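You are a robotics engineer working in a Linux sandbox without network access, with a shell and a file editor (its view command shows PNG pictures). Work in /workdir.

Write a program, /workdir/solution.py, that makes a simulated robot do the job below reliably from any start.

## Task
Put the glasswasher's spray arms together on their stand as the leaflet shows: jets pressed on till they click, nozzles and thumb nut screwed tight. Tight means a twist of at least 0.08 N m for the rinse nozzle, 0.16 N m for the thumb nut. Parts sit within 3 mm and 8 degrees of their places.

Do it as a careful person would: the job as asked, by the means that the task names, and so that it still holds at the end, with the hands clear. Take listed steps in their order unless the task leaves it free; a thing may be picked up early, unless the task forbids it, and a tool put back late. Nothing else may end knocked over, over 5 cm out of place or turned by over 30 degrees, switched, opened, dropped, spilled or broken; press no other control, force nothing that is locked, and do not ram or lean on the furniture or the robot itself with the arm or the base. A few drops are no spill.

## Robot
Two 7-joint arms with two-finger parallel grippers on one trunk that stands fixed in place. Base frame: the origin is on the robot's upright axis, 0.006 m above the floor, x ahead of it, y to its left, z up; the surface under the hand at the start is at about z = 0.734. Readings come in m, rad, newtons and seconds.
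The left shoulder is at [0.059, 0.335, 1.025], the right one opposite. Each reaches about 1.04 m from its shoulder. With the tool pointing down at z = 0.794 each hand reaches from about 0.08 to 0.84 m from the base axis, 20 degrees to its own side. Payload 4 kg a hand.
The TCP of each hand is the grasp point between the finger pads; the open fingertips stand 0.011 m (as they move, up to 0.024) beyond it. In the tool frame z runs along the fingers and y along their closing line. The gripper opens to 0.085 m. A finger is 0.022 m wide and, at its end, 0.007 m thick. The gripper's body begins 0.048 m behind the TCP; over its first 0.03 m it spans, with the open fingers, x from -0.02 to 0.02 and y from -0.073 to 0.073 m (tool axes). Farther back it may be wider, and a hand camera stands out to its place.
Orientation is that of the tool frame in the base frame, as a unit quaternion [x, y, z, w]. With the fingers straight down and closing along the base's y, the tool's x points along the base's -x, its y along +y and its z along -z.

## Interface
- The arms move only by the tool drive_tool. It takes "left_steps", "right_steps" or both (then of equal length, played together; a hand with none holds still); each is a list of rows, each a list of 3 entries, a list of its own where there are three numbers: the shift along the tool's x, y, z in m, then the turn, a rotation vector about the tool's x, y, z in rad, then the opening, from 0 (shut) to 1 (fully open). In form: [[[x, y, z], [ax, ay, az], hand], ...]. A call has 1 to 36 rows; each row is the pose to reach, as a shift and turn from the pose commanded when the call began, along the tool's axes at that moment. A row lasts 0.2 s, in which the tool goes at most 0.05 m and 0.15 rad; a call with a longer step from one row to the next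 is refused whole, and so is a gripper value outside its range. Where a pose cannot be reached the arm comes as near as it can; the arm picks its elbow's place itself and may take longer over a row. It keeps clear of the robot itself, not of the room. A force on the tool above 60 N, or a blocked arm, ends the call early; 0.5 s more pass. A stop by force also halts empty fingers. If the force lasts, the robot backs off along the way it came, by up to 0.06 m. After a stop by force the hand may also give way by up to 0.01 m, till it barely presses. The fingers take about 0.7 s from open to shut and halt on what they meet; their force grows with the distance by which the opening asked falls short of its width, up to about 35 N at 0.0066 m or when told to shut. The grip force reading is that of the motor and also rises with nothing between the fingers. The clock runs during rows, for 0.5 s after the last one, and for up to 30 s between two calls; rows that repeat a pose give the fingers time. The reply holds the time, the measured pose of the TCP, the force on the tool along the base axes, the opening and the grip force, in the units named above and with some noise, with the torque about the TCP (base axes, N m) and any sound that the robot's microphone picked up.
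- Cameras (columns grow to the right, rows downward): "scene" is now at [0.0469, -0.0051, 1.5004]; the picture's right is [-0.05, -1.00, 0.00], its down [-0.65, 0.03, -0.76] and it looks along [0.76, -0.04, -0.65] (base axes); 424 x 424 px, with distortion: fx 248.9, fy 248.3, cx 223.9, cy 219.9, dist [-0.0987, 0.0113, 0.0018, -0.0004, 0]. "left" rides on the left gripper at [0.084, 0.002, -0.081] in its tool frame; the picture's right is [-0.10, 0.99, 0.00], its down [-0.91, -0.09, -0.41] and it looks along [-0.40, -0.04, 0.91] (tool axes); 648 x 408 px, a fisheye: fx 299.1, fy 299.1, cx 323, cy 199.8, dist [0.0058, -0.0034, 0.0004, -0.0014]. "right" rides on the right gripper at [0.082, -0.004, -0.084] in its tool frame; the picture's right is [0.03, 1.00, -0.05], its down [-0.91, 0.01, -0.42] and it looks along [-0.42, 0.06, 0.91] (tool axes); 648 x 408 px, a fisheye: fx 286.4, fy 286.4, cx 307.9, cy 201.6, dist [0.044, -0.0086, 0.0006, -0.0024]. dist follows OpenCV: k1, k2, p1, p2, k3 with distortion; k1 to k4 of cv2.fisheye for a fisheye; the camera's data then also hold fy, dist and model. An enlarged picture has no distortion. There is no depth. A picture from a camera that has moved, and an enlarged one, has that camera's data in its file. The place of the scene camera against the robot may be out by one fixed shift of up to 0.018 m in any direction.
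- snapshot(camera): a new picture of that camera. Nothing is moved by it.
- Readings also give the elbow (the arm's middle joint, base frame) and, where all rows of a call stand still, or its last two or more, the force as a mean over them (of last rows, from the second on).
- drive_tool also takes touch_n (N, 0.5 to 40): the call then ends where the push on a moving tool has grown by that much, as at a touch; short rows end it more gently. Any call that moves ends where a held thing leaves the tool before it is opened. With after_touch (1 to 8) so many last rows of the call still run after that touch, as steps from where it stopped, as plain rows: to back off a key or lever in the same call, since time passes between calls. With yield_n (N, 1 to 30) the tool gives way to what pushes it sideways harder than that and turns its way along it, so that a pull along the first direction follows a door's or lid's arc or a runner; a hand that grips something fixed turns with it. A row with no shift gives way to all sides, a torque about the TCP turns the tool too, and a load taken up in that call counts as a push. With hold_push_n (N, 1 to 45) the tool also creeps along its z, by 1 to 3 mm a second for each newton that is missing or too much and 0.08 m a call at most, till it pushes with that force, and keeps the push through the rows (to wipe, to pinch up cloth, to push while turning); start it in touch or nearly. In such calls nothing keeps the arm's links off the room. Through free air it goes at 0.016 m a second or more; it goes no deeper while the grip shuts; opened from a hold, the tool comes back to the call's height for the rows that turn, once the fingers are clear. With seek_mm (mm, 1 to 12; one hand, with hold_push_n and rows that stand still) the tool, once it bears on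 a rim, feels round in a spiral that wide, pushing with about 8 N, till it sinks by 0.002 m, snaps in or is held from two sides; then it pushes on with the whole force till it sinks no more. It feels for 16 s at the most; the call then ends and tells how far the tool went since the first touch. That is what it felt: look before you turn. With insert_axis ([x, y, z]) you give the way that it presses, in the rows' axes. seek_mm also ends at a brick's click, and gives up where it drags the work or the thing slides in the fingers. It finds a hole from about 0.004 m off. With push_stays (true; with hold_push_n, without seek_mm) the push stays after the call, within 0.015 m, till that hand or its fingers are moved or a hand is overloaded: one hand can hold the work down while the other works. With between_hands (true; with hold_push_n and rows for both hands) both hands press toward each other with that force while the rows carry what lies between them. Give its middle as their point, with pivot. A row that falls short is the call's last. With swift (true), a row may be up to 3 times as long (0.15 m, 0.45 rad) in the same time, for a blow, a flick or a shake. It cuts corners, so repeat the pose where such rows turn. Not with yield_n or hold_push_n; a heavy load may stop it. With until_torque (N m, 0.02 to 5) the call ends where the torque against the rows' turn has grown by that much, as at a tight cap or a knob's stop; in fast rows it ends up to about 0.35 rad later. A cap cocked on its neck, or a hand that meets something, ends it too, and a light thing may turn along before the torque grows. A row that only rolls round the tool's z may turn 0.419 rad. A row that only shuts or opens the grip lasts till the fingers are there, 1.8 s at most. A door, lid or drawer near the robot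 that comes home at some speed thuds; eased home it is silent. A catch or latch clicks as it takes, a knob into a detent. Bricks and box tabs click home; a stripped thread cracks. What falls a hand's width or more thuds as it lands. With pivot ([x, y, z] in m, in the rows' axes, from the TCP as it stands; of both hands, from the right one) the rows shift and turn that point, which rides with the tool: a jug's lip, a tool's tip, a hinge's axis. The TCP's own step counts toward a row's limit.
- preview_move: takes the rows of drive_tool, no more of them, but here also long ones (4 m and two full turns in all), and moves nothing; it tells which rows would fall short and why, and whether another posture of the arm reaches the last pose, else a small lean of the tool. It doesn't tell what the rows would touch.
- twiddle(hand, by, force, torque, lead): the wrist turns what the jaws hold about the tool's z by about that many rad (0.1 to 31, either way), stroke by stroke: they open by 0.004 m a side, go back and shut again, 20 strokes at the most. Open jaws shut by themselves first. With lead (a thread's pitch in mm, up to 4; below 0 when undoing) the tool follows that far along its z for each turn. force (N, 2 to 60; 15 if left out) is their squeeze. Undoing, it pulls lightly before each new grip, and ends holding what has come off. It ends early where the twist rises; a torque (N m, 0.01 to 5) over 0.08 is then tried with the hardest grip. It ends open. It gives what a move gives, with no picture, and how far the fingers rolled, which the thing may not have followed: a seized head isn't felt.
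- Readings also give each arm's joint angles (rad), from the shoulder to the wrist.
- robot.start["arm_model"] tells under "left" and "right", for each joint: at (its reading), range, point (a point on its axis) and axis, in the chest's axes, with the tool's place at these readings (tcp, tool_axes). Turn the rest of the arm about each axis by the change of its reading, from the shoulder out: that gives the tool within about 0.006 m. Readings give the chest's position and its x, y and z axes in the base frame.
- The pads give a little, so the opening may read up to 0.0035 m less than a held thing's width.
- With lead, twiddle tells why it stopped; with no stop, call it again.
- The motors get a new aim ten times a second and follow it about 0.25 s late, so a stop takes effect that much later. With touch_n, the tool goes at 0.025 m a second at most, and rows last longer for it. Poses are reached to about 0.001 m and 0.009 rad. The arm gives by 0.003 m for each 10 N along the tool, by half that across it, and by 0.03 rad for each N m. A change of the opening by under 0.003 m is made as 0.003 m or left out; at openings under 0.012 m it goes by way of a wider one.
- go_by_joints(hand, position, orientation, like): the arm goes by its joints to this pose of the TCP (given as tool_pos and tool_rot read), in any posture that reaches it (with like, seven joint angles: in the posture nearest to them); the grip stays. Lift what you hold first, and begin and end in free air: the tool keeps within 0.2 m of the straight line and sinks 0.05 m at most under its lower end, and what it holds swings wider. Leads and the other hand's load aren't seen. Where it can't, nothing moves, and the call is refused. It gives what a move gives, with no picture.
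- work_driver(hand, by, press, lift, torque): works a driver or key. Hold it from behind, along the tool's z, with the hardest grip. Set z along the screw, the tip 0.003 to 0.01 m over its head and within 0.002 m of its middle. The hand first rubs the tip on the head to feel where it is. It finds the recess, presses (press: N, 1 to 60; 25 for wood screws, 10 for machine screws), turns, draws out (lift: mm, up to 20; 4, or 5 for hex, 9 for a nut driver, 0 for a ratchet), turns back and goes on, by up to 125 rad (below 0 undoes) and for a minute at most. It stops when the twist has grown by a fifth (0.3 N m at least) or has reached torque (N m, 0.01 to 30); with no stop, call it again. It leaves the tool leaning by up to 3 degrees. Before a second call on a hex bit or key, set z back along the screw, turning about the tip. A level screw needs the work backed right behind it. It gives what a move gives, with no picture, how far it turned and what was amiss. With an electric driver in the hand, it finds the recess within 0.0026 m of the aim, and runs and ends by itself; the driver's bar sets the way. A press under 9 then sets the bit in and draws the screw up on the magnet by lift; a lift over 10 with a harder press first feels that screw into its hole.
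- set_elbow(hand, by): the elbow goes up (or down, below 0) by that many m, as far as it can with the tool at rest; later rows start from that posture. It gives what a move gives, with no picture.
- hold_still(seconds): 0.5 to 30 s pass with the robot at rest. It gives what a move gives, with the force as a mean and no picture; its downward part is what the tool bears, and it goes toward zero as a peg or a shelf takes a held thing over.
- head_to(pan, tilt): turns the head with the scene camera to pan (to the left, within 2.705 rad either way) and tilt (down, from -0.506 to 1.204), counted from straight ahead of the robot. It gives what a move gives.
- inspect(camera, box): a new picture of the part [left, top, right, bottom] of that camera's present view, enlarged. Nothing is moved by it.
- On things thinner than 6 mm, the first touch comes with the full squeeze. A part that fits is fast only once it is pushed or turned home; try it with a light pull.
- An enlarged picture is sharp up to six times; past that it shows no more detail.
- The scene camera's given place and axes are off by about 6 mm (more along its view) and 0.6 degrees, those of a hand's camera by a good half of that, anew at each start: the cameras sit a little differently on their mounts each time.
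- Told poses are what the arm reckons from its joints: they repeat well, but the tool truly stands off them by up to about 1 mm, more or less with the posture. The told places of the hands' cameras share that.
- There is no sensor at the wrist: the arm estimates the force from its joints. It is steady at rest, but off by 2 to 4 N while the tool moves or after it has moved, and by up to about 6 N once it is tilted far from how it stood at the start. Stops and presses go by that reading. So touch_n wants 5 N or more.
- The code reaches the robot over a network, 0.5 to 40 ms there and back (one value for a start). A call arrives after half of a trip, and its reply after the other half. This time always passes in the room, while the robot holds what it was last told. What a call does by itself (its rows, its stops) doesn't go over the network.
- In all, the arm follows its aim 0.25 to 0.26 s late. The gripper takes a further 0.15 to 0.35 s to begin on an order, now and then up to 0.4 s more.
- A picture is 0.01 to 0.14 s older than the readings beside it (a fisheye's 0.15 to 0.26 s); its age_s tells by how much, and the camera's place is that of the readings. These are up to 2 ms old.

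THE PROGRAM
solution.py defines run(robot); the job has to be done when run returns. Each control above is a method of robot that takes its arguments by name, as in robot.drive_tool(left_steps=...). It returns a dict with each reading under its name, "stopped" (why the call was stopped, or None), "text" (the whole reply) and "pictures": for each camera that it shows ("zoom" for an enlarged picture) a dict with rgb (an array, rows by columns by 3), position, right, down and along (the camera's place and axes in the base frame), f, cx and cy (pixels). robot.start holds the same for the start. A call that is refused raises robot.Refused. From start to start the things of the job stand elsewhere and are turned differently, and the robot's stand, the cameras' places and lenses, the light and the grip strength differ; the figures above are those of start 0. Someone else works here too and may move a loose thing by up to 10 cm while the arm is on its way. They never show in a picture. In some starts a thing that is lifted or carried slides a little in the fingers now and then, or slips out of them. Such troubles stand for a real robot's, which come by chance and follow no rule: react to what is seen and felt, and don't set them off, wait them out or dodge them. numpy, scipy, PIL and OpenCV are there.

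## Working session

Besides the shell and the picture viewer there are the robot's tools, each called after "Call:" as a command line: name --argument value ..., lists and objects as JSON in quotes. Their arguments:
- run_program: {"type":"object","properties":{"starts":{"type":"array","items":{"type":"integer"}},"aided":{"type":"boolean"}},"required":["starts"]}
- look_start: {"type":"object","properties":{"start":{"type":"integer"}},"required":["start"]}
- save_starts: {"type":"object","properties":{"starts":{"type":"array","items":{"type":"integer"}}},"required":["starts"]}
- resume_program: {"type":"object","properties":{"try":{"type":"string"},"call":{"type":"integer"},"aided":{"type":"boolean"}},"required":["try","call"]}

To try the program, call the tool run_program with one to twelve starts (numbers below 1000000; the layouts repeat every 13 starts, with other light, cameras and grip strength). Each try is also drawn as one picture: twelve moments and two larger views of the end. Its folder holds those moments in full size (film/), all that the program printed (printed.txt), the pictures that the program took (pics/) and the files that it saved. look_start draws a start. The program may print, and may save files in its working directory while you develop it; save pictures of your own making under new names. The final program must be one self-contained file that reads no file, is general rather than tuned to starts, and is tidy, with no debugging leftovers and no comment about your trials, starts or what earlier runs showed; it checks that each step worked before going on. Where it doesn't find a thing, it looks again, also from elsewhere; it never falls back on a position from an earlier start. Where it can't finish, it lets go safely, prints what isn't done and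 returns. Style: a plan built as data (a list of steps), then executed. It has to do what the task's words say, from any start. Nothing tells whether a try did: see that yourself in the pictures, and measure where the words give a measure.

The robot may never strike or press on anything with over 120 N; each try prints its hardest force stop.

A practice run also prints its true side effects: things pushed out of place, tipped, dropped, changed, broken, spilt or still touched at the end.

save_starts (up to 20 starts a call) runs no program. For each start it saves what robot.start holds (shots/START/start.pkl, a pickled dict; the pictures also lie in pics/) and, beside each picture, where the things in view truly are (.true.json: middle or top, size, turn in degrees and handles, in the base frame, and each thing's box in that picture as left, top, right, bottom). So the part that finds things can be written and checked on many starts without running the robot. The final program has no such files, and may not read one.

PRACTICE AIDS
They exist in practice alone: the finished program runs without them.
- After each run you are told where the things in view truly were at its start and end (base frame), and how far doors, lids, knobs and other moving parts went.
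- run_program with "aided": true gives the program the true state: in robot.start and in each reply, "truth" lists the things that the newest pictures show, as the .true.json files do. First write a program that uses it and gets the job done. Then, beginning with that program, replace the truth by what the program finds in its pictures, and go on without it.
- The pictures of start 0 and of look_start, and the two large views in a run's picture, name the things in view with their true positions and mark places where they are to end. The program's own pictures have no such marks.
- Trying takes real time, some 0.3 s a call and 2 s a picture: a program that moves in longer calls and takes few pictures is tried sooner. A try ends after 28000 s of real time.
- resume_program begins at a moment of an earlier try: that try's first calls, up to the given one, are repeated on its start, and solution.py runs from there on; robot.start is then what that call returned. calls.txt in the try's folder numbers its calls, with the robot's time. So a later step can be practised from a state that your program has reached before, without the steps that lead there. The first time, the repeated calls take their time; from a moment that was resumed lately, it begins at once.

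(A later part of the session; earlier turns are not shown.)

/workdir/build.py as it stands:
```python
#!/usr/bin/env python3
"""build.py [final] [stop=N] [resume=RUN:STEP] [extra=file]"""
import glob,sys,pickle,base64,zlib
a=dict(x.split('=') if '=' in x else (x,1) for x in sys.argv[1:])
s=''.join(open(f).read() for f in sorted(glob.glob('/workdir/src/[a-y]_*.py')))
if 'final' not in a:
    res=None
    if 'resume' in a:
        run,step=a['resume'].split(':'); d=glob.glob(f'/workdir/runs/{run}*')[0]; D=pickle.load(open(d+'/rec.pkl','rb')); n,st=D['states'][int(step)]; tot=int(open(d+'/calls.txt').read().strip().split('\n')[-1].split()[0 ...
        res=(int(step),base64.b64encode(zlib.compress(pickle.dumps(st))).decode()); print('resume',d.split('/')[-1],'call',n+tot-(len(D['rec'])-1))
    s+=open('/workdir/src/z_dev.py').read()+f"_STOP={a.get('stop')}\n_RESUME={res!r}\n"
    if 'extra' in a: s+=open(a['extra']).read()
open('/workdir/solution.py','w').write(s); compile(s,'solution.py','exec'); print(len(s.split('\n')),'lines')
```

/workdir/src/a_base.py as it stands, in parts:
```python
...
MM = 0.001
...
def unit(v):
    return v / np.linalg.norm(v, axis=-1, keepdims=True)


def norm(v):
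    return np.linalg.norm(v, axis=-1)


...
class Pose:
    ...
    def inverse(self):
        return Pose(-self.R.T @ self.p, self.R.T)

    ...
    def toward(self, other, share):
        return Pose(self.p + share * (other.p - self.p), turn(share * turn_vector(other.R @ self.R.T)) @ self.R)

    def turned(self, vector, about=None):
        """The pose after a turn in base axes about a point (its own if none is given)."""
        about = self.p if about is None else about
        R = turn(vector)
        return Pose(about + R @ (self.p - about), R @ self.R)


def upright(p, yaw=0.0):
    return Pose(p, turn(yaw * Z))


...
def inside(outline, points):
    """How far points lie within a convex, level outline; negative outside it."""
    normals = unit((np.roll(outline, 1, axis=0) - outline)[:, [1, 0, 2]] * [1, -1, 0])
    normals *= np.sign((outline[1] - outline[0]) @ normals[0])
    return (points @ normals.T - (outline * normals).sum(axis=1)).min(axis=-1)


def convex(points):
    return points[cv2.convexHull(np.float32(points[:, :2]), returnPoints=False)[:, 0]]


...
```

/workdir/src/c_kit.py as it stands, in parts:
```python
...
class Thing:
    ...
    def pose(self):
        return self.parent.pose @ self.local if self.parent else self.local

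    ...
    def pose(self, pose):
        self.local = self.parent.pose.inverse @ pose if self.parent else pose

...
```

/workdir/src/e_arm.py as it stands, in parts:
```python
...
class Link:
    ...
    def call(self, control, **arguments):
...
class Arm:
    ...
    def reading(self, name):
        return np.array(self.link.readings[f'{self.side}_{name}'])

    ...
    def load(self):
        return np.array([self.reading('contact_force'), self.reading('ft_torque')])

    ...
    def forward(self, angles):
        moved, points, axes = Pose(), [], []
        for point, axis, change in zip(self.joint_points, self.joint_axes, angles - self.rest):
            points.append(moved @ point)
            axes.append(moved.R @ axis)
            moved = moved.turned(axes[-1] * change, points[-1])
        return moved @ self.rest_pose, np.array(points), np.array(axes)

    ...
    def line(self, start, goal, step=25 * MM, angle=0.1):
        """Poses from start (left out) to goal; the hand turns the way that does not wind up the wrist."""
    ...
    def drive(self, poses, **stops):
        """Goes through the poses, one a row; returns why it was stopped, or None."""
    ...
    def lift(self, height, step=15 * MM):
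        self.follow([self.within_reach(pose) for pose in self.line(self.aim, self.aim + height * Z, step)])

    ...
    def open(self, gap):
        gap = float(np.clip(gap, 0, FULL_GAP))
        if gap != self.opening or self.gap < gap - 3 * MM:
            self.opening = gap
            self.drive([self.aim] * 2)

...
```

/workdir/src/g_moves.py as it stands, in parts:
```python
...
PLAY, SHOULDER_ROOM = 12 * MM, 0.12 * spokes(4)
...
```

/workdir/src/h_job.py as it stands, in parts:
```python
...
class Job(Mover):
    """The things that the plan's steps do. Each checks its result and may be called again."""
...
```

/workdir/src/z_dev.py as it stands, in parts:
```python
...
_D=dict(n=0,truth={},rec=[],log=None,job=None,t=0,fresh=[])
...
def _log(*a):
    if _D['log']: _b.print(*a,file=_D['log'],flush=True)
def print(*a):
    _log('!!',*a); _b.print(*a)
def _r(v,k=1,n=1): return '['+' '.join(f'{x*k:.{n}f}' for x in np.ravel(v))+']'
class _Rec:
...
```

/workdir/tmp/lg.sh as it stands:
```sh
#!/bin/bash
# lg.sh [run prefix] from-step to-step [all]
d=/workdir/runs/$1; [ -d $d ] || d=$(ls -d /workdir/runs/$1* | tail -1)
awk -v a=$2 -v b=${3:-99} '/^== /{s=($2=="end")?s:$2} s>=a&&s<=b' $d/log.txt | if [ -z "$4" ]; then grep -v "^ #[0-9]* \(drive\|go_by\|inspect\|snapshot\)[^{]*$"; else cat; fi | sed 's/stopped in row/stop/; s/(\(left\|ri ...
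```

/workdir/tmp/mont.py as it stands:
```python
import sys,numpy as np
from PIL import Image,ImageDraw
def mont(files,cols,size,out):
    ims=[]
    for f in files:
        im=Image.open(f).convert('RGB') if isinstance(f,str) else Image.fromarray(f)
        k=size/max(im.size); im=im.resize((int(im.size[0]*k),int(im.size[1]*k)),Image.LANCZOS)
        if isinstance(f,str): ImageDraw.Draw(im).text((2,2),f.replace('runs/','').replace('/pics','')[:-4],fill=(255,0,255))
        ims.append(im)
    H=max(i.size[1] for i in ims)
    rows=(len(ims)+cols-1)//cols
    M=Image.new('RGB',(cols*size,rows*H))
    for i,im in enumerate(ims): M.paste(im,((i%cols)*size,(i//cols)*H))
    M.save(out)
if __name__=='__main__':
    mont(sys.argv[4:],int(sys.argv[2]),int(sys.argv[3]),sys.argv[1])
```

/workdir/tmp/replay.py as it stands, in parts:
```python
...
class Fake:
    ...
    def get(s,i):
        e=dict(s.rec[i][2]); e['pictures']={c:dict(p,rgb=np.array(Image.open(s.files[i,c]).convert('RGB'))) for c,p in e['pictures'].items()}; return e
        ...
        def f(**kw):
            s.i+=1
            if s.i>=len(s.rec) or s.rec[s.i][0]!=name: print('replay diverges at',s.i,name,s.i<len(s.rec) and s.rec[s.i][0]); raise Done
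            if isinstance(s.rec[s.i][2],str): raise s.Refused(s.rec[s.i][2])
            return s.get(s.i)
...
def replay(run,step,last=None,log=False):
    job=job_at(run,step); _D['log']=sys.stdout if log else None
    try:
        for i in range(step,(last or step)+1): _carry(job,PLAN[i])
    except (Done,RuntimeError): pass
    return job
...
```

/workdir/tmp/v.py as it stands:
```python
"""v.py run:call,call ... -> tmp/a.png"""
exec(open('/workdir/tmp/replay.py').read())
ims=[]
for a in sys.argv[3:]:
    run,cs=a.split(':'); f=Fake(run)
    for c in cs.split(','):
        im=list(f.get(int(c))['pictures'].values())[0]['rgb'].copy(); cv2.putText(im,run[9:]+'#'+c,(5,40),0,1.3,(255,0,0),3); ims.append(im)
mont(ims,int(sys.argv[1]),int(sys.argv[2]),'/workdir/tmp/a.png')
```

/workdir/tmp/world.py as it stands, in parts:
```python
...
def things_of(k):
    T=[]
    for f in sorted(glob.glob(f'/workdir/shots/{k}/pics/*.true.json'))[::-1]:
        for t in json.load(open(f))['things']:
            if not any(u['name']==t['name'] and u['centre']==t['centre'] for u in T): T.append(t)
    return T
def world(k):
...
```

```bash
cd /workdir && cat > tmp/w3.py <<'E'
import pickle,sys,numpy as np
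np.set_printoptions(precision=2,suppress=True,linewidth=200)
from scipy.spatial.transform import Rotation
for run in sys.argv[1:]:
    rec=pickle.load(open(f'runs/{run}/rec.pkl','rb'))['rec']
    hit=[i for i,(n,kw,e) in enumerate(rec) if not isinstance(e,str) and 'blocked' in str(e.get('stopped'))][0]
    for i in range(hit-5,hit+1):
        n,kw,e=rec[i]
        if isinstance(e,str): print(i,n,e[:100]); continue
        if 't' in e: print(i,n[:5],len(kw.get('right_steps',[])),np.array(e['right_tool_pos']),Rotation.from_quat(e['right_tool_rot']).as_matrix()[:,2],np.array(e['right_joint angles']),np.array(e['right_elbow']))
    print([ (t['centre'],t['size'],t['yaw']) for t in rec[0][2]['truth'] if 'tray' in t['name']])
E
python3 tmp/w3.py 030_start1 030_start12; grep -h "choose_grasp" runs/030_start1/log.txt | head -3;  grep -c "go_by" runs/030_*/log.txt | tr '\n' ' '; grep -h "go_by.*REFUSED" runs/030_*/log.txt | cut -d' ' -f3- | sort | uniq -c
```

```text
83 go_by 0 [ 0.36 -0.36  1.05] [ 0.  0. -1.] [ 0.01 -0.01  0.13  1.86  0.    1.29  0.01] [ 0.06 -0.34  1.45]
84 go_by 0 [ 0.64 -0.11  1.04] [ 0.23  0.09 -0.97] [ 0.42  0.59  0.12  1.1  -0.08  1.21  0.07] [ 0.28 -0.24  1.37]
85 drive 4 [ 0.64 -0.11  1.04] [ 0.23  0.09 -0.97] [ 0.42  0.59  0.12  1.1  -0.08  1.21  0.07] [ 0.28 -0.24  1.37]
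87 go_by 0 [ 0.55 -0.39  0.97] [ 0.5   0.13 -0.86] [-0.21  0.24  0.09  2.01 -0.65  0.5   1.07] [ 0.16 -0.36  1.43]
88 drive 14 [ 0.55 -0.38  0.84] [ 0.5   0.12 -0.86] [-0.69  0.59 -0.56  2.16 -1.2  -0.04  1.76] [ 0.24 -0.48  1.38]
[([0.694, 0.234, 0.756], [0.253, 0.303, 0.013], -94.0), ([0.68, -0.388, 0.756], [0.253, 0.303, 0.013], -84.0)]
120 drive 2 [0.69 0.22 0.77] [ 0.6   0.14 -0.79] [ 0.92  1.24  0.23  0.84  0.33  0.56 -0.91] [ 0.31 -0.02  1.16]
121 drive 4 [0.69 0.22 0.79] [ 0.6   0.14 -0.79] [ 0.92  1.21  0.23  0.84  0.33  0.58 -0.9 ] [ 0.3  -0.02  1.17]
122 drive 12 [0.69 0.08 0.84] [ 0.52  0.32 -0.79] [ 0.51  0.88 -0.12  1.42  0.45  0.21 -0.41] [ 0.35 -0.18  1.29]
123 set_e 0 [0.69 0.08 0.84] [ 0.52  0.32 -0.79] [ 0.51  0.88 -0.12  1.42  0.45  0.21 -0.41] [ 0.35 -0.18  1.29]
124 drive 11 [ 0.68 -0.07  0.9 ] [ 0.39  0.48 -0.79] [-0.24  0.88 -0.84  1.54  0.55  0.4   0.24] [ 0.37 -0.41  1.3 ]
125 drive 9 [ 0.67 -0.15  0.93] [ 0.27  0.55 -0.79] [-0.51  0.98 -1.11  1.43  0.48  0.71  0.72] [ 0.36 -0.51  1.26]
[([0.663, -0.407, 0.743], [0.287, 0.34, 0.014], -103.0)]
    choose_grasp 9.6 right lean 0.66->0.66 at [-9 0 28] twist 0.76->-0.25 stretch 0.376->0.519 tilt 0.0->0.0
    choose_grasp 8.4 right lean 0.54->0.54 at [-8 0 29] twist 0.38->-0.25 stretch 0.348->0.551 tilt 0.0->0.0
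    choose_grasp 10.1 right lean 0.54->0.54 at [-8 0 29] twist 1.02->-0.25 stretch 0.433->0.551 tilt 0.0->0.0
runs/030_start1/log.txt:40 runs/030_start10/log.txt:32 runs/030_start11/log.txt:66 runs/030_start12/log.txt:69 runs/030_start13/log.txt:54 runs/030_start2/log.txt:55 runs/030_start3/log.txt:56 runs/030_start4/log.txt:58 runs/030_start5/log.txt:61 runs/030_start6/log.txt:58 runs/030_start7/log.txt:42 runs/030_start8/log.txt:40       3 go_by_joints REFUSED it found no way there; nothing moved
```

```bash
cd /workdir && python3 tmp/mont.py tmp/a.png 4 424 shots/1/pics/000_scene.png shots/12/pics/000_scene.png shots/4/pics/000_scene.png shots/9/pics/000_scene.png 2>&1 | tail -1; ls shots/1/pics
```

```text
000_left.json
000_left.png
000_left.true.json
000_right.json
000_right.png
000_right.true.json
000_scene.json
000_scene.png
000_scene.true.json
```

```bash
cd /workdir
cat > tmp/w4.py <<'E'
exec(open('/workdir/tmp/replay.py').read())
for d in sorted(glob.glob(f'/workdir/runs/{sys.argv[1]}*')):
    run=d.split('/')[-1]; f=Fake(run); job=Job(f); st=f.data['states']; trays=st[max(st)][1]['bench'][3]
    area=convex(np.vstack(trays+[o.shoulder+SHOULDER_ROOM for o in job.arms])); prev=f.rec[0][2]; J=[]; H=[]; W=[]; EL=[]
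    for i,(n,kw,e) in enumerate(f.rec):
        if isinstance(e,str): 
            if n=='go_by_joints': print('  refused',np.round(prev[kw['hand']+'_joint angles'],1),np.round(kw['like'],1))
            continue
        if 't' not in e: continue
        h=kw.get('hand') or ('left' if 'left_steps' in kw else 'right'); arm=[a for a in job.arms if a.side==h][0]
        q0,q1=np.array(prev[h+'_joint angles']),np.array(e[h+'_joint angles'])
        (H if 'blocked' in str(e['stopped']) else EL).append(round(float(inside(area,np.array(e[h+'_elbow']))),3))
        W.append((round(-inside(area,arm.forward(q1)[0]@arm.wrist.skin[:,0]).min(),3),i))
        if n=='go_by_joints':
            P=[arm.forward(q0+t*(q1-q0))[0] for t in np.linspace(0,1,13)]
            ju=[max(0,-inside(area,p@arm.wrist.skin[:,0]).min()) for p in P]
            J.append((round(min(P[0].p[2],P[-1].p[2])-min(p.p[2] for p in P),3),round(max(ju)-max(ju[0],ju[-1]),3),round(abs(q1-kw['like']).max(),2),round(e['t']-prev['t'],1),i))
        prev=e
    J=np.array(J); print(run[4:],'sink,jut,like-err,t',J.max(0)[:4],'tmin',J[:,3].min(),'elbow min',min(EL),'hits',H,'jut',max(W))
print(job.arms[0].limits.T)
E
python3 tmp/w4.py 030; python3 tmp/w2.py | tail -2
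```

```text
start1 sink,jut,like-err,t [0.012 0.034 0.23  8.3  ] tmin 1.4 elbow min -0.005 hits [-0.004, -0.002, 0.007, 0.008, 0.009, 0.009, -0.002, 0.009] jut (np.float64(0.019), 22)
start10 sink,jut,like-err,t [0.02 0.   0.17 9.1 ] tmin 1.5 elbow min 0.017 hits [] jut (np.float64(0.035), 261)
start11 sink,jut,like-err,t [0.023 0.028 0.2   7.8  ] tmin 1.4 elbow min -0.044 hits [] jut (np.float64(0.028), 31)
start12 sink,jut,like-err,t [0.012 0.    0.22  8.1  ] tmin 1.4 elbow min 0.08 hits [-0.004] jut (np.float64(0.033), 487)
  refused [ 0.1 -0.   0.2  1.9  0.   1.2 -0. ] [ 1.2  1.2  0.2  0.5  0.5  0.8 -0.9]
  refused [ 0.4  0.7  0.1  1.  -0.1  1.1  0.1] [ 1.2  1.2  0.2  0.5  0.5  0.8 -0.9]
start13 sink,jut,like-err,t [0.032 0.    0.25  8.1  ] tmin 1.4 elbow min 0.042 hits [] jut (np.float64(0.03), 136)
start2 sink,jut,like-err,t [0.02  0.031 0.22  8.   ] tmin 1.3 elbow min -0.014 hits [] jut (np.float64(0.03), 45)
start3 sink,jut,like-err,t [0.015 0.002 0.2   7.9  ] tmin 1.4 elbow min 0.078 hits [0.334] jut (np.float64(0.037), 397)
start4 sink,jut,like-err,t [ 0.008  0.059  0.24  11.4  ] tmin 1.5 elbow min -0.14 hits [] jut (np.float64(0.031), 22)
start5 sink,jut,like-err,t [0.02 0.   0.2  9.1 ] tmin 1.4 elbow min 0.037 hits [] jut (np.float64(0.02), 62)
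start6 sink,jut,like-err,t [0.022 0.02  0.29  7.9  ] tmin 1.5 elbow min 0.054 hits [] jut (np.float64(0.033), 61)
  refused [ 0.3  0.5  0.1  1.7 -0.6  0.3  0.7] [ 1.   1.2  0.2  0.4  0.3  1.1 -0.8]
start7 sink,jut,like-err,t [0.027 0.032 0.17  8.2  ] tmin 1.4 elbow min 0.079 hits [] jut (np.float64(0.038), 33)
start8 sink,jut,like-err,t [0.023 0.009 0.15  8.6  ] tmin 1.5 elbow min 0.019 hits [] jut (np.float64(0.043), 319)
[[-3.0543 -2.1991 -3.0543  0.0349 -3.0543 -2.042  -3.0543]
 [ 3.0543  2.1991  3.0543  2.5307  3.0543  2.042   3.0543]]
1.1134850300028052 0.1458231101536999
[[-1.93, -0.86, 1.57, 16.0], [-1.9, -0.86, 1.58, 16.0], [-1.9, -0.86, 1.58, 16.0], [-1.93, -1.61, 1.41, 16.0], [-1.93, -1.66, 1.41, 16.0], [-1.87, -1.76, 1.34, 16.0], [1.57, 1.47, 0.0, 16.0], [-1.84, -1.75, 1.35, 16.0], [-1.86, -1.76, 1.32, 16.0], [1.55, 1.46, 0.03, 16.0]]
```

```bash
cd /workdir && tmp/lg.sh 030_start7 5 5 all | cut -c1-150 | head -20; grep -h "outline_tray\|calibrate " runs/030_start7/log.txt | cut -c1-150; python3 - <<'E'
import pickle
rec=pickle.load(open('runs/030_start7/rec.pkl','rb'))['rec']
for t in rec[0][2]['truth']:
    if t['name'] in('parts tray','wash arm'): print(t)
E
grep -B2 -A2 "blocked" runs/030_start3/log.txt | cut -c1-200; grep -B3 -A1 "REFUSED row 1" runs/030_start13/log.txt | head -6 | cut -c1-160
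```

```text
== 5 put on the wash arm (call 114, t 203, cpu 15, wall 191)
 choose_grasp 22.2 right lean 0.66->0.66 at [-7 0 36] twist -0.57->0.54 stretch 0.701->0.562 tilt 0.0->0.0
 #115 drive r n=2 t=205 p=[678.7 -170.2 960.7] F=[1 -0 -2] gap=85.2 q3=0.12 q4=1.73 q7=0.7 ey=-0.28 
 #116 go_by_joints REFUSED it found no way there; nothing moved
 #117 drive r n=16 t=208 p=[664.5 25.3 905.1] F=[1 -1 -1] gap=85.2 q3=0.52 q4=1.57 q7=0.2 ey=-0.11 
 #118 drive r n=15 t=212 p=[651.4 220.2 844.7] F=[0 -1 -1] gap=85.2 q3=0.83 q4=1.01 q7=-0.3 ey=0.03 
 #119 drive r n=7 t=214 p=[646.6 290.3 819.3] F=[2 -1 -2] gap=85.2 q3=0.92 q4=0.64 q7=-0.6 ey=0.05 
 #120 drive r n=2 t=216 p=[646.5 290.4 819.4] F=[2 -1 -2] gap=66.0 q3=0.92 q4=0.64 q7=-0.6 ey=0.05 
 #121 inspect [200, 141, 452, 393]
 search check_loose [0.76 0.76]
 check_loose wash arm err[0.0 -0.2 0.1] yaw 0.0 tilt 0.0/0
 #122 drive r n=3 t=217 p=[646.9 289.6 815.4] F=[1 -1 -1] gap=66.0 q3=0.92 q4=0.64 q7=-0.6 ey=0.05 
 #123 drive r n=12 t=220 p=[646.7 289.7 779.1] F=[1 -1 -0] gap=66.0 q3=0.90 q4=0.64 q7=-0.6 ey=0.05 {'touch_n': 8} 
 #124 drive r n=2 t=222 p=[646.9 290.3 780.0] F=[1 -2 -0] gap=50.8 q3=0.90 q4=0.64 q7=-0.6 ey=0.05 
 #125 drive r n=4 t=223 p=[646.3 290.2 799.6] F=[1 1 -7] gap=50.8 q3=0.94 q4=0.65 q7=-0.6 ey=0.05 
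 #126 set_e r n=0 t=226 p=[647.2 290.5 799.6] F=[-0 -1 -6] gap=50.8 q3=0.33 q4=0.62 q7=-0.9 ey=0.02 {'by': 0.2} 
 #127 drive r n=14 t=229 p=[648.6 136.4 871.3] F=[-4 6 -7] gap=51.2 q3=-0.01 q4=1.38 q7=-0.4 ey=-0.14 
 #128 drive r n=13 t=232 p=[654.9 -23.4 949.4] F=[-0 2 -0] gap=0.0 q3=-0.75 q4=1.55 q7=0.3 ey=-0.37 stop 13 : the held thing left the tool; the comman
!! put on the wash arm: the wash arm is no longer between the fingers
 #129 drive r n=2 t=234 p=[658.9 -30.2 941.7] F=[-0 -1 -1] gap=6.0 q3=-0.74 q4=1.55 q7=0.3 ey=-0.37 {'heard': 'thud'} 
== 1 calibrate the hand cameras  (call 4, t 16, cpu 1, wall 11)
    outline_tray [685 206 755] [261 306]
      search calibrate [0.96 0.96 0.96 0.96]
      search calibrate [0.95 0.95 0.95 0.95]
      search calibrate [0.84 0.84 0.84 0.84]
      search calibrate [0.85 0.85 0.85 0.85]
      search calibrate [0.83 0.83 0.83 0.83]
      search calibrate [0.82 0.82 0.82 0.82]
      search calibrate [0.91 0.91 0.91 0.91]
      search calibrate [0.82 0.82 0.82 0.82]
    calibrate left wash arm [-2.5 1.3 9.2] [-0.06 0.05 0.01] size 1.0747 table 0.7407
    outline_tray [710 -386 756] [253 297]
      search calibrate [0.89 0.88 0.87 0.87]
      search calibrate [0.90 0.90 0.89 0.89]
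      search calibrate [0.91 0.91 0.91 0.91]
      search calibrate [0.91 0.90 0.90 0.89]
      search calibrate [0.92 0.92 0.92 0.92]
      search calibrate [0.90 0.90 0.90 0.90]
      search calibrate [0.92 0.92 0.90 0.89]
      search calibrate [0.86 0.86 0.86 0.86]
    calibrate right bush [3.2 -0.5 -2.0] [0.13 0.42 0.01] size 1.0747 table 0.7407
    outline_tray [712 -390 756] [255 299]
    outline_tray [685 205 756] [254 298]
{'name': 'wash arm', 'centre': [0.654, 0.292, 0.759], 'size': [0.3, 0.051, 0.029], 'yaw': 14.0, 'tilt': 0, 'foot_top_z': [0.745, 0.774]}
{'name': 'parts tray', 'centre': [0.711, -0.389, 0.748], 'size': [0.257, 0.301, 0.015], 'yaw': -87.0, 'tilt': 0, 'foot_top_z': [0.74, 0.755]}
{'name': 'parts tray', 'centre': [0.684, 0.206, 0.748], 'size': [0.257, 0.301, 0.015], 'yaw': -71.0, 'tilt': 0, 'foot_top_z': [0.74, 0.755]}
 #306 drive l n=2 t=517 p=[697.0 -248.2 822.4] F=[0 4 25] gap=18.0 q3=0.03 q4=0.70 q7=0.1 ey=0.07   
 #307 drive l n=2 t=518 p=[697.0 -249.6 820.3] F=[1 3 28] gap=18.0 q3=0.02 q4=0.70 q7=0.1 ey=0.07   
 #308 drive l n=2 t=519 p=[699.1 -248.0 822.7] F=[0 2 4] gap=18.5 q3=0.03 q4=0.71 q7=0.1 ey=0.07  {'heard': 'snap'} stopped in row 2 (left hand): the arm was blocked (hand on something outside); the c
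 #309 drive l n=3 t=520 p=[692.2 -247.1 823.2] F=[3 0 3] gap=18.0 q3=0.03 q4=0.66 q7=0.1 ey=0.07   
 #310 drive l n=2 t=522 p=[689.8 -248.1 822.2] F=[1 -2 3] gap=30.0 q3=0.03 q4=0.65 q7=0.1 ey=0.07   
 #306 drive r n=15 t=511 p=[451.7 29.7 932.1] F=[2 -0 1] gap=84.8 q3=-0.06 q4=1.80 q7=-1.1 ey=-0.20   
 #307 drive r n=15 t=514 p=[497.9 225.4 880.7] F=[1 -1 1] gap=84.8 q3=0.11 q4=1.42 q7=-1.3 ey=-0.06   
 #308 drive r n=15 t=515 p=[501.6 242.3 875.9] F=[2 -0 1] gap=84.8 q3=0.12 q4=1.38 q7=-1.3 ey=-0.05   
 #309 drive_tool REFUSED row 1 steps farther than a row can; nothing moved
!! put on the sleeve: drive_tool was refused: row 1 steps farther than a row can; nothing moved
--
```

```bash
cd /workdir && cat > tmp/t1.py <<'E'
exec(open('/workdir/tmp/world.py').read())
import os
for k in sorted(map(int,os.listdir('/workdir/shots')),key=lambda k:(k%13,k)):
    T=things_of(k); tr=[t for t in T if t['name']=='parts tray']; out=[]
    for nm,outl,L in (('wash arm',[(132.4,12),(139.8,5.7),(0,25)],280),('rinse arm',[(116.8,6.2),(0,18)],236)):
        w=[t for t in T if t['name']==nm]
        if not w: continue
        w=w[0]; t=min(tr,key=lambda t:norm(np.array(t['centre'])-w['centre'])); s=w['size'][0]/L
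        P=upright(w['centre'],np.radians(w['yaw']))@(np.array([(a*x,b*y,0) for x,y in outl for a in(-1,1) for b in(-1,1)])*s)
        Q=upright(t['centre'],np.radians(t['yaw'])).inverse@P; m=(np.array(t['size'])/2-abs(Q))[:,:2].min(1).reshape(-1,2,2)*1000
        out.append(f"{nm[0]} s={s*1000:.2f} tray {t['size'][:2]} ends {m[:-1,0].min():.0f},{m[:-1,1].min():.0f} hub {m[-1].min():.0f} z {(w['foot_top_z'][0]-t['foot_top_z'][0])*1000:.0f} t{w['tilt']}")
    print(k%13,k,*out,sep=' | ')
E
python3 tmp/t1.py; grep -n "inspect" runs/030_start7/log.txt | sed -n 1,2p
```

```text
0 | 0 | w s=1.06 tray [0.252, 0.345] ends 11,22 hub 14 z 5 t0 | r s=1.06 tray [0.252, 0.345] ends 60,17 hub 29 z 5 t0
0 | 13 | w s=1.06 tray [0.252, 0.345] ends 11,22 hub 14 z 5 t0 | r s=1.06 tray [0.252, 0.345] ends 60,17 hub 29 z 5 t0
0 | 26 | w s=1.06 tray [0.252, 0.345] ends -661,-637 hub -663 z 5 t0 | r s=1.06 tray [0.252, 0.345] ends 60,17 hub 29 z 5 t0
1 | 1 | w s=0.93 tray [0.253, 0.303] ends 42,3 hub 39 z 4 t0 | r s=0.92 tray [0.253, 0.303] ends 38,32 hub 25 z 4 t0
1 | 14 | w s=0.93 tray [0.253, 0.303] ends 42,3 hub 39 z 4 t0 | r s=0.92 tray [0.253, 0.303] ends 38,32 hub 25 z 4 t0
1 | 27 | w s=0.93 tray [0.253, 0.303] ends 42,3 hub 39 z 4 t0 | r s=0.92 tray [0.253, 0.303] ends 38,32 hub 25 z 4 t0
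2 | 2 | w s=1.02 tray [0.284, 0.336] ends 47,3 hub 43 z 4 t0 | r s=1.02 tray [0.284, 0.336] ends 57,28 hub 31 z 4 t0
2 | 15 | w s=1.02 tray [0.284, 0.336] ends 47,3 hub 43 z 4 t0 | r s=1.02 tray [0.284, 0.336] ends 57,28 hub 31 z 4 t0
2 | 28 | w s=1.02 tray [0.284, 0.336] ends 47,3 hub 43 z 4 t0 | r s=1.02 tray [0.284, 0.336] ends -417,-507 hub -473 z 4 t0
3 | 3 | w s=1.02 tray [0.281, 0.334] ends 23,28 hub 54 z 4 t0 | r s=1.02 tray [0.281, 0.334] ends 55,42 hub 61 z 4 t0
3 | 16 | w s=1.02 tray [0.281, 0.334] ends 23,28 hub 54 z 4 t0 | r s=1.02 tray [0.281, 0.334] ends 54,42 hub 61 z 4 t0
3 | 29 | w s=1.02 tray [0.281, 0.334] ends 23,28 hub 54 z 4 t0 | r s=1.02 tray [0.281, 0.334] ends 54,42 hub 61 z 4 t0
4 | 4 | w s=0.95 tray [0.249, 0.338] ends 55,15 hub 49 z 4 t0 | r s=0.95 tray [0.249, 0.338] ends 52,14 hub 22 z 4 t0
4 | 17 | w s=0.95 tray [0.249, 0.338] ends 55,15 hub 49 z 4 t0 | r s=0.95 tray [0.249, 0.338] ends 52,14 hub 22 z 4 t0
4 | 30 | w s=0.95 tray [0.249, 0.338] ends 55,15 hub 49 z 4 t0 | r s=0.95 tray [0.249, 0.338] ends -608,-604 hub -617 z 4 t0
5 | 5 | w s=0.97 tray [0.274, 0.316] ends -596,-582 hub -602 z 4 t0 | r s=0.97 tray [0.274, 0.316] ends 44,27 hub 31 z 4 t0
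5 | 18 | w s=0.97 tray [0.274, 0.316] ends -596,-582 hub -602 z 4 t0 | r s=0.97 tray [0.274, 0.316] ends 44,27 hub 31 z 4 t0
5 | 31 | w s=0.97 tray [0.274, 0.316] ends 26,20 hub 26 z 4 t0 | r s=0.97 tray [0.274, 0.316] ends 44,27 hub 31 z 4 t0
6 | 6 | w s=0.99 tray [0.276, 0.348] ends 6,29 hub 12 z 4 t0 | r s=0.99 tray [0.276, 0.348] ends -524,-548 hub -548 z 4 t0
6 | 19 | w s=0.99 tray [0.276, 0.348] ends 6,30 hub 12 z 4 t0 | r s=0.99 tray [0.276, 0.348] ends 75,40 hub 49 z 4 t0
6 | 32 | w s=0.99 tray [0.276, 0.348] ends 6,30 hub 12 z 4 t0 | r s=0.99 tray [0.276, 0.348] ends 75,40 hub 49 z 4 t0
7 | 7 | w s=1.07 tray [0.257, 0.301] ends 0,1 hub 11 z 5 t0 | r s=1.07 tray [0.257, 0.301] ends 33,18 hub 57 z 5 t0
7 | 33 | w s=1.07 tray [0.257, 0.301] ends 0,1 hub 11 z 5 t0 | r s=1.07 tray [0.257, 0.301] ends 33,18 hub 57 z 5 t0
8 | 8 | w s=0.98 tray [0.268, 0.315] ends -557,-552 hub -567 z 4 t0 | r s=0.97 tray [0.268, 0.315] ends 61,16 hub 38 z 4 t0
8 | 21 | w s=0.98 tray [0.268, 0.315] ends 14,30 hub 39 z 4 t0 | r s=0.97 tray [0.268, 0.315] ends 61,16 hub 38 z 4 t0
9 | 9 | w s=1.01 tray [0.277, 0.308] ends -552,-612 hub -595 z 4 t0 | r s=1.01 tray [0.277, 0.308] ends 48,23 hub 48 z 4 t0
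9 | 22 | w s=1.01 tray [0.277, 0.308] ends -552,-612 hub -595 z 4 t0 | r s=1.01 tray [0.277, 0.308] ends 48,23 hub 48 z 4 t0
10 | 10 | w s=0.98 tray [0.254, 0.312] ends -619,-539 hub -591 z 4 t0 | r s=0.97 tray [0.254, 0.312] ends 51,28 hub 30 z 4 t0
10 | 23 | w s=0.98 tray [0.254, 0.312] ends -619,-539 hub -591 z 4 t0 | r s=0.97 tray [0.254, 0.312] ends 52,28 hub 31 z 4 t0
11 | 11 | w s=0.99 tray [0.282, 0.311] ends 6,38 hub 43 z 4 t0 | r s=0.99 tray [0.282, 0.311] ends 55,25 hub 51 z 4 t0
11 | 24 | w s=0.99 tray [0.282, 0.311] ends 6,38 hub 43 z 4 t0 | r s=0.99 tray [0.282, 0.311] ends 55,25 hub 51 z 4 t0
12 | 12 | w s=1.00 tray [0.287, 0.34] ends -543,-427 hub -496 z 4 t0 | r s=1.00 tray [0.287, 0.34] ends 19,59 hub 27 z 4 t0
12 | 25 | w s=1.00 tray [0.287, 0.34] ends 23,7 hub 35 z 4 t0 | r s=1.00 tray [0.287, 0.34] ends 19,59 hub 28 z 4 t0
11: #8 inspect [209, 39, 503, 333]
26: #11 inspect [274, 151, 382, 259]
```

```bash
cd /workdir && python3 tmp/v.py 1 800 030_start7:8 && python3 - <<'E'
import pickle
rec=pickle.load(open('runs/030_start7/rec.pkl','rb'))['rec']
for i in (124,125,126,127,128,129,131):
    print(i,rec[i][2].get('right_contact_force'),rec[i][2].get('right_ft_torque'),[(t['name'][:5],t['centre'],t['yaw'],t['tilt'],t['foot_top_z']) for t in rec[i][2]['truth'] if t['name'] in('parts tray','wash arm') and t['centre'][1]>-.3])
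E
```

```text
124 [0.7, -2.4, -0.4] [0.01, 0.2, 0.42] [('wash ', [0.654, 0.292, 0.759], 14.0, 0, [0.745, 0.774]), ('parts', [0.683, 0.206, 0.748], -71.0, 0, [0.74, 0.755])]
125 [0.6, 0.6, -6.8] [0.1, -0.02, -0.28] [('wash ', [0.653, 0.292, 0.779], 14.0, 0, [0.764, 0.794]), ('parts', [0.683, 0.206, 0.766], -71.0, 1, [0.756, 0.776])]
126 [-0.1, -0.8, -5.8] [0.22, 0.06, -0.12] [('wash ', [0.654, 0.292, 0.779], 14.0, 0, [0.764, 0.794]), ('parts', [0.683, 0.206, 0.765], -72.0, 1, [0.755, 0.776])]
127 [-3.7, 6.3, -6.7] [0.56, 0.33, -0.26] [('wash ', [0.654, 0.141, 0.85], 32.0, 4, [0.831, 0.87]), ('parts', [0.709, 0.069, 0.831], -53.0, 5, [0.808, 0.854])]
128 [-0.3, 1.5, -0.2] [-0.3, -0.06, -0.23] [('wash ', [0.663, -0.01, 0.89], 64.0, 29, [0.834, 0.946]), ('parts', [0.727, -0.048, 0.836], -28.0, 31, [0.74, 0.931])]
129 [-0.3, -1.2, -0.7] [0.06, -0.16, -0.13] [('wash ', [0.617, -0.002, 0.763], 60.0, 7, [0.745, 0.781]), ('parts', [0.7, -0.043, 0.759], -26.0, 5, [0.74, 0.777])]
131 [1.7, -0.1, -2.2] [-0.06, 0.04, -0.09] [('wash ', [0.617, -0.002, 0.763], 60.0, 7, [0.745, 0.781]), ('parts', [0.7, -0.043, 0.759], -26.0, 5, [0.74, 0.777])]
```

View /workdir/tmp/a.png

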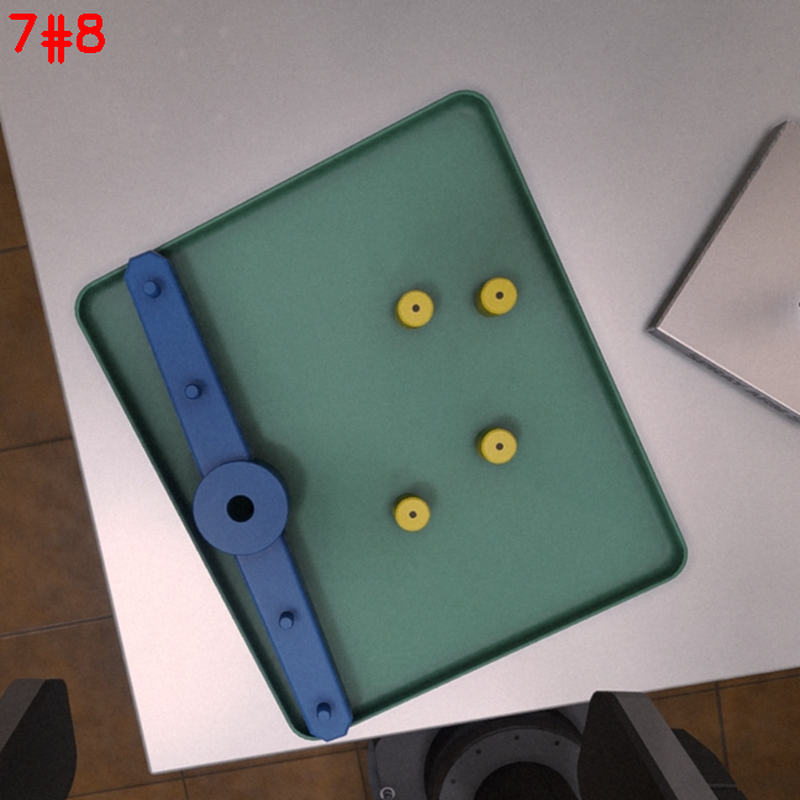

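```bash
cd /workdir
sed -n '127,132p' runs/030_start10/calls.txt | cut -c1-140
cat > tmp/x2.py <<'E'
def run(robot):
    _D['log']=open('log.txt','w'); job=Job(_Rec(robot)); arm=job.arms[0]; arm.opening=0
    def tr(): _log('     ',[(t['name'][:6],t['centre'],t['tilt']) for t in _D['fresh'] if t['name']=='spindle stand' or t['name']=='wash arm' or norm(np.array(t['centre'])-arm.pose.p)<.04])
    inward=unit(np.array([606.3-594.6,-481.8+600.3,0])); start=arm.pose
    for F in (10,18,26,34,44):
        L=max(0,.75*(F-18)) if F<30 else .6*(F-18); way=unit(L*inward-math.sqrt(F*F-L*L)*Z)
        try:
            r=job.link.call('drive_tool',right_steps=[[[0,0,0],[0,0,0],0]]*6,hold_push_n=F,insert_axis=(arm.pose.R.T@way).tolist())
            _log([l for l in r['text'].split('\n') if not l.startswith(('left_','right_','chest','head','t:','truth'))]); tr()
        except Trouble as e: _log(e); break
        if job.link.clicks: break
    job.link.call('drive_tool',right_steps=[[[0,0,0],[0,0,0],0]]*3); tr()
    arm.aim=arm.pose; arm.open(.035); arm.lift(.05); tr()
    for i in range(5):
        q=arm.reading('joint angles'); now,points,axes=arm.forward(q); n=np.linalg.svd(np.vstack([np.cross(axes,now.p-points).T,axes.T]))[2][-1]; n*=np.sign(n[2])*.2/abs(n).max()
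        job.link.call('go_by_joints',hand='right',position=arm.aim.p.tolist(),orientation=Rotation.from_matrix(arm.aim.R).as_quat().tolist(),like=(q+n).tolist())
        _log('   ',_r(n,1,2),_r(arm.reading('joint angles')-q,1,2))
E
./build.py extra=tmp/x2.py
```

```text
127 226.6 s drive_tool
128 227.6 s drive_tool
129 231.4 s drive_tool
130 232.3 s drive_tool
131 233.2 s drive_tool
132 234.2 s drive_tool
2052 lines
```

Call:
resume_program --try "030_start10" --call 129 --aided true

```text
start 10: the program ran to its end; ended at 252 s after 15 calls; force stops 0; side effects: the hand isn't clear of spray wash arm; picture: runs/031_start10/film.png
truly, at the start (base frame, m): spindle stand middle [0.606, -0.483, 0.811], turned -96.0 degrees; bearing bush middle [0.306, -0.553, 0.755], turned 7.0 degrees; wash arm middle [0.854, -0.155, 0.761], turned 166.0 degrees; spacer sleeve middle [0.48, -0.628, 0.763], turned -60.0 degrees; rinse arm middle [0.327, -0.739, 0.759], turned 153.0 degrees; bearing bush middle [0.445, -0.697, 0.755], turned 103.0 degrees; wash jet middle [0.726, -0.238, 0.757], turned -38.0 degrees; wash jet middle [0.75, -0.185, 0.757], turned -94.0 degrees; wash jet middle [0.347, -0.657, 0.757], turned 39.0 degrees; wash jet middle [0.385, -0.593, 0.757], turned 41.0 degrees; rinse nozzle middle [0.82, -0.276, 0.758], turned -92.0 degrees; rinse nozzle middle [0.869, -0.226, 0.758], turned 95.0 degrees; thumb nut middle [0.302, -0.613, 0.758], turned -35.0 degrees; parts tray middle [0.381, -0.679, 0.751], turned -122.0 degrees
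truly, at the end (base frame, m): spindle stand middle [0.606, -0.483, 0.811], turned -96.0 degrees; wash arm middle [0.606, -0.483, 0.791], turned 86.0 degrees; spacer sleeve middle [0.48, -0.628, 0.763], turned -60.0 degrees; rinse arm middle [0.327, -0.739, 0.759], turned 153.0 degrees; bearing bush middle [0.605, -0.483, 0.771], turned 129.0 degrees; wash jet middle [0.726, -0.238, 0.757], turned -38.0 degrees; wash jet middle [0.75, -0.185, 0.757], turned -94.0 degrees; wash jet middle [0.597, -0.599, 0.807], turned 32.0 degrees; rinse nozzle middle [0.82, -0.276, 0.758], turned -92.0 degrees; glasswasher arm set leaflet middle [0.678, -0.811, 0.877], turned -133.0 degrees; parts tray middle [0.381, -0.679, 0.751], turned -122.0 degrees
```

```bash
cd /workdir && sed "s/, 'insert_axis.*\]}/}/" runs/031_start10/log.txt | cut -c1-260
```

```text
 #1 snapshot 
 #2 snapshot 
 #3 drive r n=6 t=233 p=[594.9 -599.4 819.6] F=[0 3 9] gap=17.7 q3=0.10 q4=1.43 q7=-0.1 ey=-0.45 {'hold_push_n': 10}  
["right joints allow a turn about the tool's z of: [3.665, -3.84]"]
      [('spindl', [0.606, -0.484, 0.811], 0), ('wash a', [0.606, -0.484, 0.792], 4), ('wash j', [0.597, -0.601, 0.8], 1)]
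 #4 drive r n=6 t=235 p=[597.0 -599.3 818.0] F=[-2 3 18] gap=17.7 q3=0.10 q4=1.43 q7=-0.1 ey=-0.45 {'hold_push_n': 18}  
["right joints allow a turn about the tool's z of: [3.665, -3.84]"]
      [('spindl', [0.606, -0.484, 0.811], 0), ('wash a', [0.606, -0.484, 0.792], 4), ('wash j', [0.6, -0.601, 0.798], 1)]
 #5 drive r n=6 t=237 p=[597.6 -602.4 814.2] F=[-1 -2 24] gap=17.7 q3=0.10 q4=1.44 q7=-0.1 ey=-0.45 {'hold_push_n': 26}  
["right joints allow a turn about the tool's z of: [3.665, -3.84]"]
      [('spindl', [0.605, -0.488, 0.815], 4), ('wash a', [0.605, -0.487, 0.796], 8), ('wash j', [0.6, -0.604, 0.795], 2)]
 #6 drive r n=6 t=238 p=[597.9 -606.8 807.9] F=[-2 -7 31] gap=17.7 q3=0.10 q4=1.45 q7=-0.1 ey=-0.46 {'hold_push_n': 34}  
["right joints allow a turn about the tool's z of: [3.665, -4.014]"]
      [('spindl', [0.604, -0.496, 0.821], 10), ('wash a', [0.605, -0.493, 0.803], 15), ('wash j', [0.601, -0.609, 0.789], 4)]
 #7 drive r n=6 t=240 p=[598.0 -610.2 802.7] F=[-3 -16 38] gap=17.7 q3=0.10 q4=1.46 q7=-0.1 ey=-0.46 {'hold_push_n': 44}  
["right joints allow a turn about the tool's z of: [3.665, -4.014]"]
      [('spindl', [0.603, -0.504, 0.826], 16), ('wash a', [0.604, -0.499, 0.808], 21), ('wash j', [0.601, -0.612, 0.784], 4)]
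 #8 drive r n=3 t=241 p=[597.9 -610.3 802.4] F=[-3 -16 38] gap=17.7 q3=0.10 q4=1.46 q7=-0.1 ey=-0.46   
      [('spindl', [0.603, -0.504, 0.826], 16), ('wash a', [0.604, -0.499, 0.809], 21), ('wash j', [0.601, -0.613, 0.783], 4)]
 #9 drive r n=2 t=244 p=[602.3 -607.9 815.5] F=[0 -1 5] gap=35.5 q3=0.08 q4=1.45 q7=-0.1 ey=-0.46   
 #10 drive r n=5 t=246 p=[595.0 -590.0 821.6] F=[-0 0 -2] gap=35.5 q3=0.11 q4=1.45 q7=-0.1 ey=-0.45   
      [('spindl', [0.606, -0.483, 0.811], 0), ('wash a', [0.606, -0.483, 0.791], 0), ('wash j', [0.598, -0.599, 0.807], 0)]
 #11 go_by r n=0 t=247 p=[595.2 -590.0 822.1] F=[2 -1 0] gap=35.5 q3=0.29 q4=1.45 q7=0.0 ey=-0.42   
    [0.11 0.00 0.19 0.01 -0.20 0.01 0.15] [0.10 0.01 0.18 0.00 -0.19 0.02 0.14]
 #12 go_by r n=0 t=248 p=[595.2 -590.4 822.0] F=[-0 1 -2] gap=35.5 q3=0.46 q4=1.45 q7=0.2 ey=-0.39   
    [0.11 0.02 0.19 0.01 -0.20 0.03 0.15] [0.10 0.02 0.18 0.00 -0.18 0.04 0.13]
 #13 go_by r n=0 t=250 p=[594.9 -589.9 821.2] F=[0 -0 -2] gap=35.5 q3=0.63 q4=1.46 q7=0.3 ey=-0.37   
    [0.11 0.03 0.20 0.01 -0.20 0.05 0.14] [0.09 0.04 0.17 0.01 -0.16 0.05 0.12]
 #14 go_by r n=0 t=251 p=[594.9 -589.5 821.5] F=[0 -1 -2] gap=35.5 q3=0.79 q4=1.46 q7=0.4 ey=-0.34   
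    [0.10 0.05 0.20 0.00 -0.19 0.07 0.13] [0.08 0.05 0.16 0.00 -0.15 0.07 0.10]
 #15 go_by r n=0 t=252 p=[595.0 -590.3 821.8] F=[0 0 -2] gap=35.5 q3=0.94 q4=1.47 q7=0.5 ey=-0.32   
    [0.09 0.07 0.20 0.00 -0.18 0.09 0.12] [0.06 0.05 0.15 0.00 -0.13 0.07 0.08]
```

```bash
cd /workdir
cat > tmp/s1.py <<'E'
import pickle,glob,sys
for d in sorted(glob.glob(f'runs/{sys.argv[1]}*/rec.pkl')):
    rec=pickle.load(open(d,'rb'))['rec']; out=[]
    for i,(n,kw,e) in enumerate(rec):
        if not isinstance(e,str) and 'snap' in str(e.get('heard')):
            h='left' if 'left_steps' in kw else 'right'; j=max(k for k in range(i+1) if 'touch_n' in rec[k][1]); f=lambda k:rec[k][2][h+'_contact_force'][2]-rec[j-1][2][h+'_contact_force'][2]
            out.append(f'{f(i-1):.0f}-{f(i):.0f}({i-j})')
    print(d[5:-8],*out)
E
python3 tmp/s1.py 030; python3 tmp/s1.py 028
cat > tmp/x2.py <<'E'
def run(robot):
    _D['log']=open('log.txt','w'); job=Job(_Rec(robot)); arm=job.arms[0]; arm.opening=0
    def tr(): _log('     ',[(t['name'][:6],t['centre'],t['tilt']) for t in _D['fresh'] if t['name']=='spindle stand' or t['name']=='wash arm' or norm(np.array(t['centre'])-arm.pose.p)<.04])
    inward=unit(np.array([606.3-594.6,-481.8+600.3,0])); start=arm.pose; mouth=np.array([.596,-.6,.792])
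    start=start.turned(-.06*np.cross(Z,inward),mouth); arm.drive([start,start]); tr()
    for depth in np.arange(6,52,3)*MM:
        goal=start+(max(0,depth-12*MM)*.9*inward-depth*Z)
        s=arm.drive([arm.aim.toward(goal,.5),goal]); tr()
        if job.link.clicks or s: break
    arm.drive(arm.line(arm.aim,start,3*MM)); arm.open(.035); arm.lift(.05); tr()
E
./build.py extra=tmp/x2.py
```

```text
030_start1
030_start10
030_start11 15-18(5) 17-20(6) 20-23(8) 22-25(9)
030_start12 18-19(7) 26-28(9) 15-18(5) 25-28(8)
030_start13 11-14(5) 25-27(11) 10-13(4) 19-22(7)
030_start2 14-16(6) 12-15(5) 17-20(6) 15-18(6)
030_start3 23-27(10) 16-17(7) 21-22(9) 27-3(13)
030_start4 20-23(7) 22-25(8) 18-21(6) 20-22(8)
030_start5 21-23(8) 9-11(4) 14-16(5) 15-17(6)
030_start6 15-17(7) 19-21(8) 23-24(9) 18-20(7)
030_start7
030_start8 20-24(7) 24-25(7) 8-12(3) 18-22(6)
028_start1
028_start7
028_start9 19-23(6) 30-35(8) 15-19(4) 20-25(5)
2045 lines
```

Call:
resume_program --try "030_start10" --call 129 --aided true

```text
start 10: the program ran to its end; ended at 244 s after 13 calls; force stops 0; side effects: none; picture: runs/032_start10/film.png
truly, at the start (base frame, m): spindle stand middle [0.606, -0.483, 0.811], turned -96.0 degrees; bearing bush middle [0.306, -0.553, 0.755], turned 7.0 degrees; wash arm middle [0.854, -0.155, 0.761], turned 166.0 degrees; spacer sleeve middle [0.48, -0.628, 0.763], turned -60.0 degrees; rinse arm middle [0.327, -0.739, 0.759], turned 153.0 degrees; bearing bush middle [0.445, -0.697, 0.755], turned 103.0 degrees; wash jet middle [0.726, -0.238, 0.757], turned -38.0 degrees; wash jet middle [0.75, -0.185, 0.757], turned -94.0 degrees; wash jet middle [0.347, -0.657, 0.757], turned 39.0 degrees; wash jet middle [0.385, -0.593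, 0.757], turned 41.0 degrees; rinse nozzle middle [0.82, -0.276, 0.758], turned -92.0 degrees; rinse nozzle middle [0.869, -0.226, 0.758], turned 95.0 degrees; thumb nut middle [0.302, -0.613, 0.758], turned -35.0 degrees; parts tray middle [0.381, -0.679, 0.751], turned -122.0 degrees
truly, at the end (base frame, m): spindle stand middle [0.606, -0.484, 0.811], turned -96.0 degrees; bearing bush middle [0.306, -0.553, 0.755], turned 7.0 degrees; wash arm middle [0.606, -0.483, 0.791], turned 85.0 degrees; spacer sleeve middle [0.48, -0.628, 0.763], turned -60.0 degrees; rinse arm middle [0.327, -0.739, 0.759], turned 153.0 degrees; wash jet middle [0.726, -0.238, 0.757], turned -38.0 degrees; wash jet middle [0.75, -0.185, 0.757], turned -94.0 degrees; wash jet middle [0.596, -0.6, 0.806], turned 51.0 degrees; rinse nozzle middle [0.82, -0.276, 0.758], turned -92.0 degrees; rinse nozzle middle [0.869, -0.226, 0.758], turned 95.0 degrees; thumb nut middle [0.302, -0.613, 0.758], turned -35.0 degrees; glasswasher arm set leaflet middle [0.678, -0.811, 0.877], turned -133.0 degrees; parts tray middle [0.381, -0.679, 0.751], turned -122.0 degrees
```

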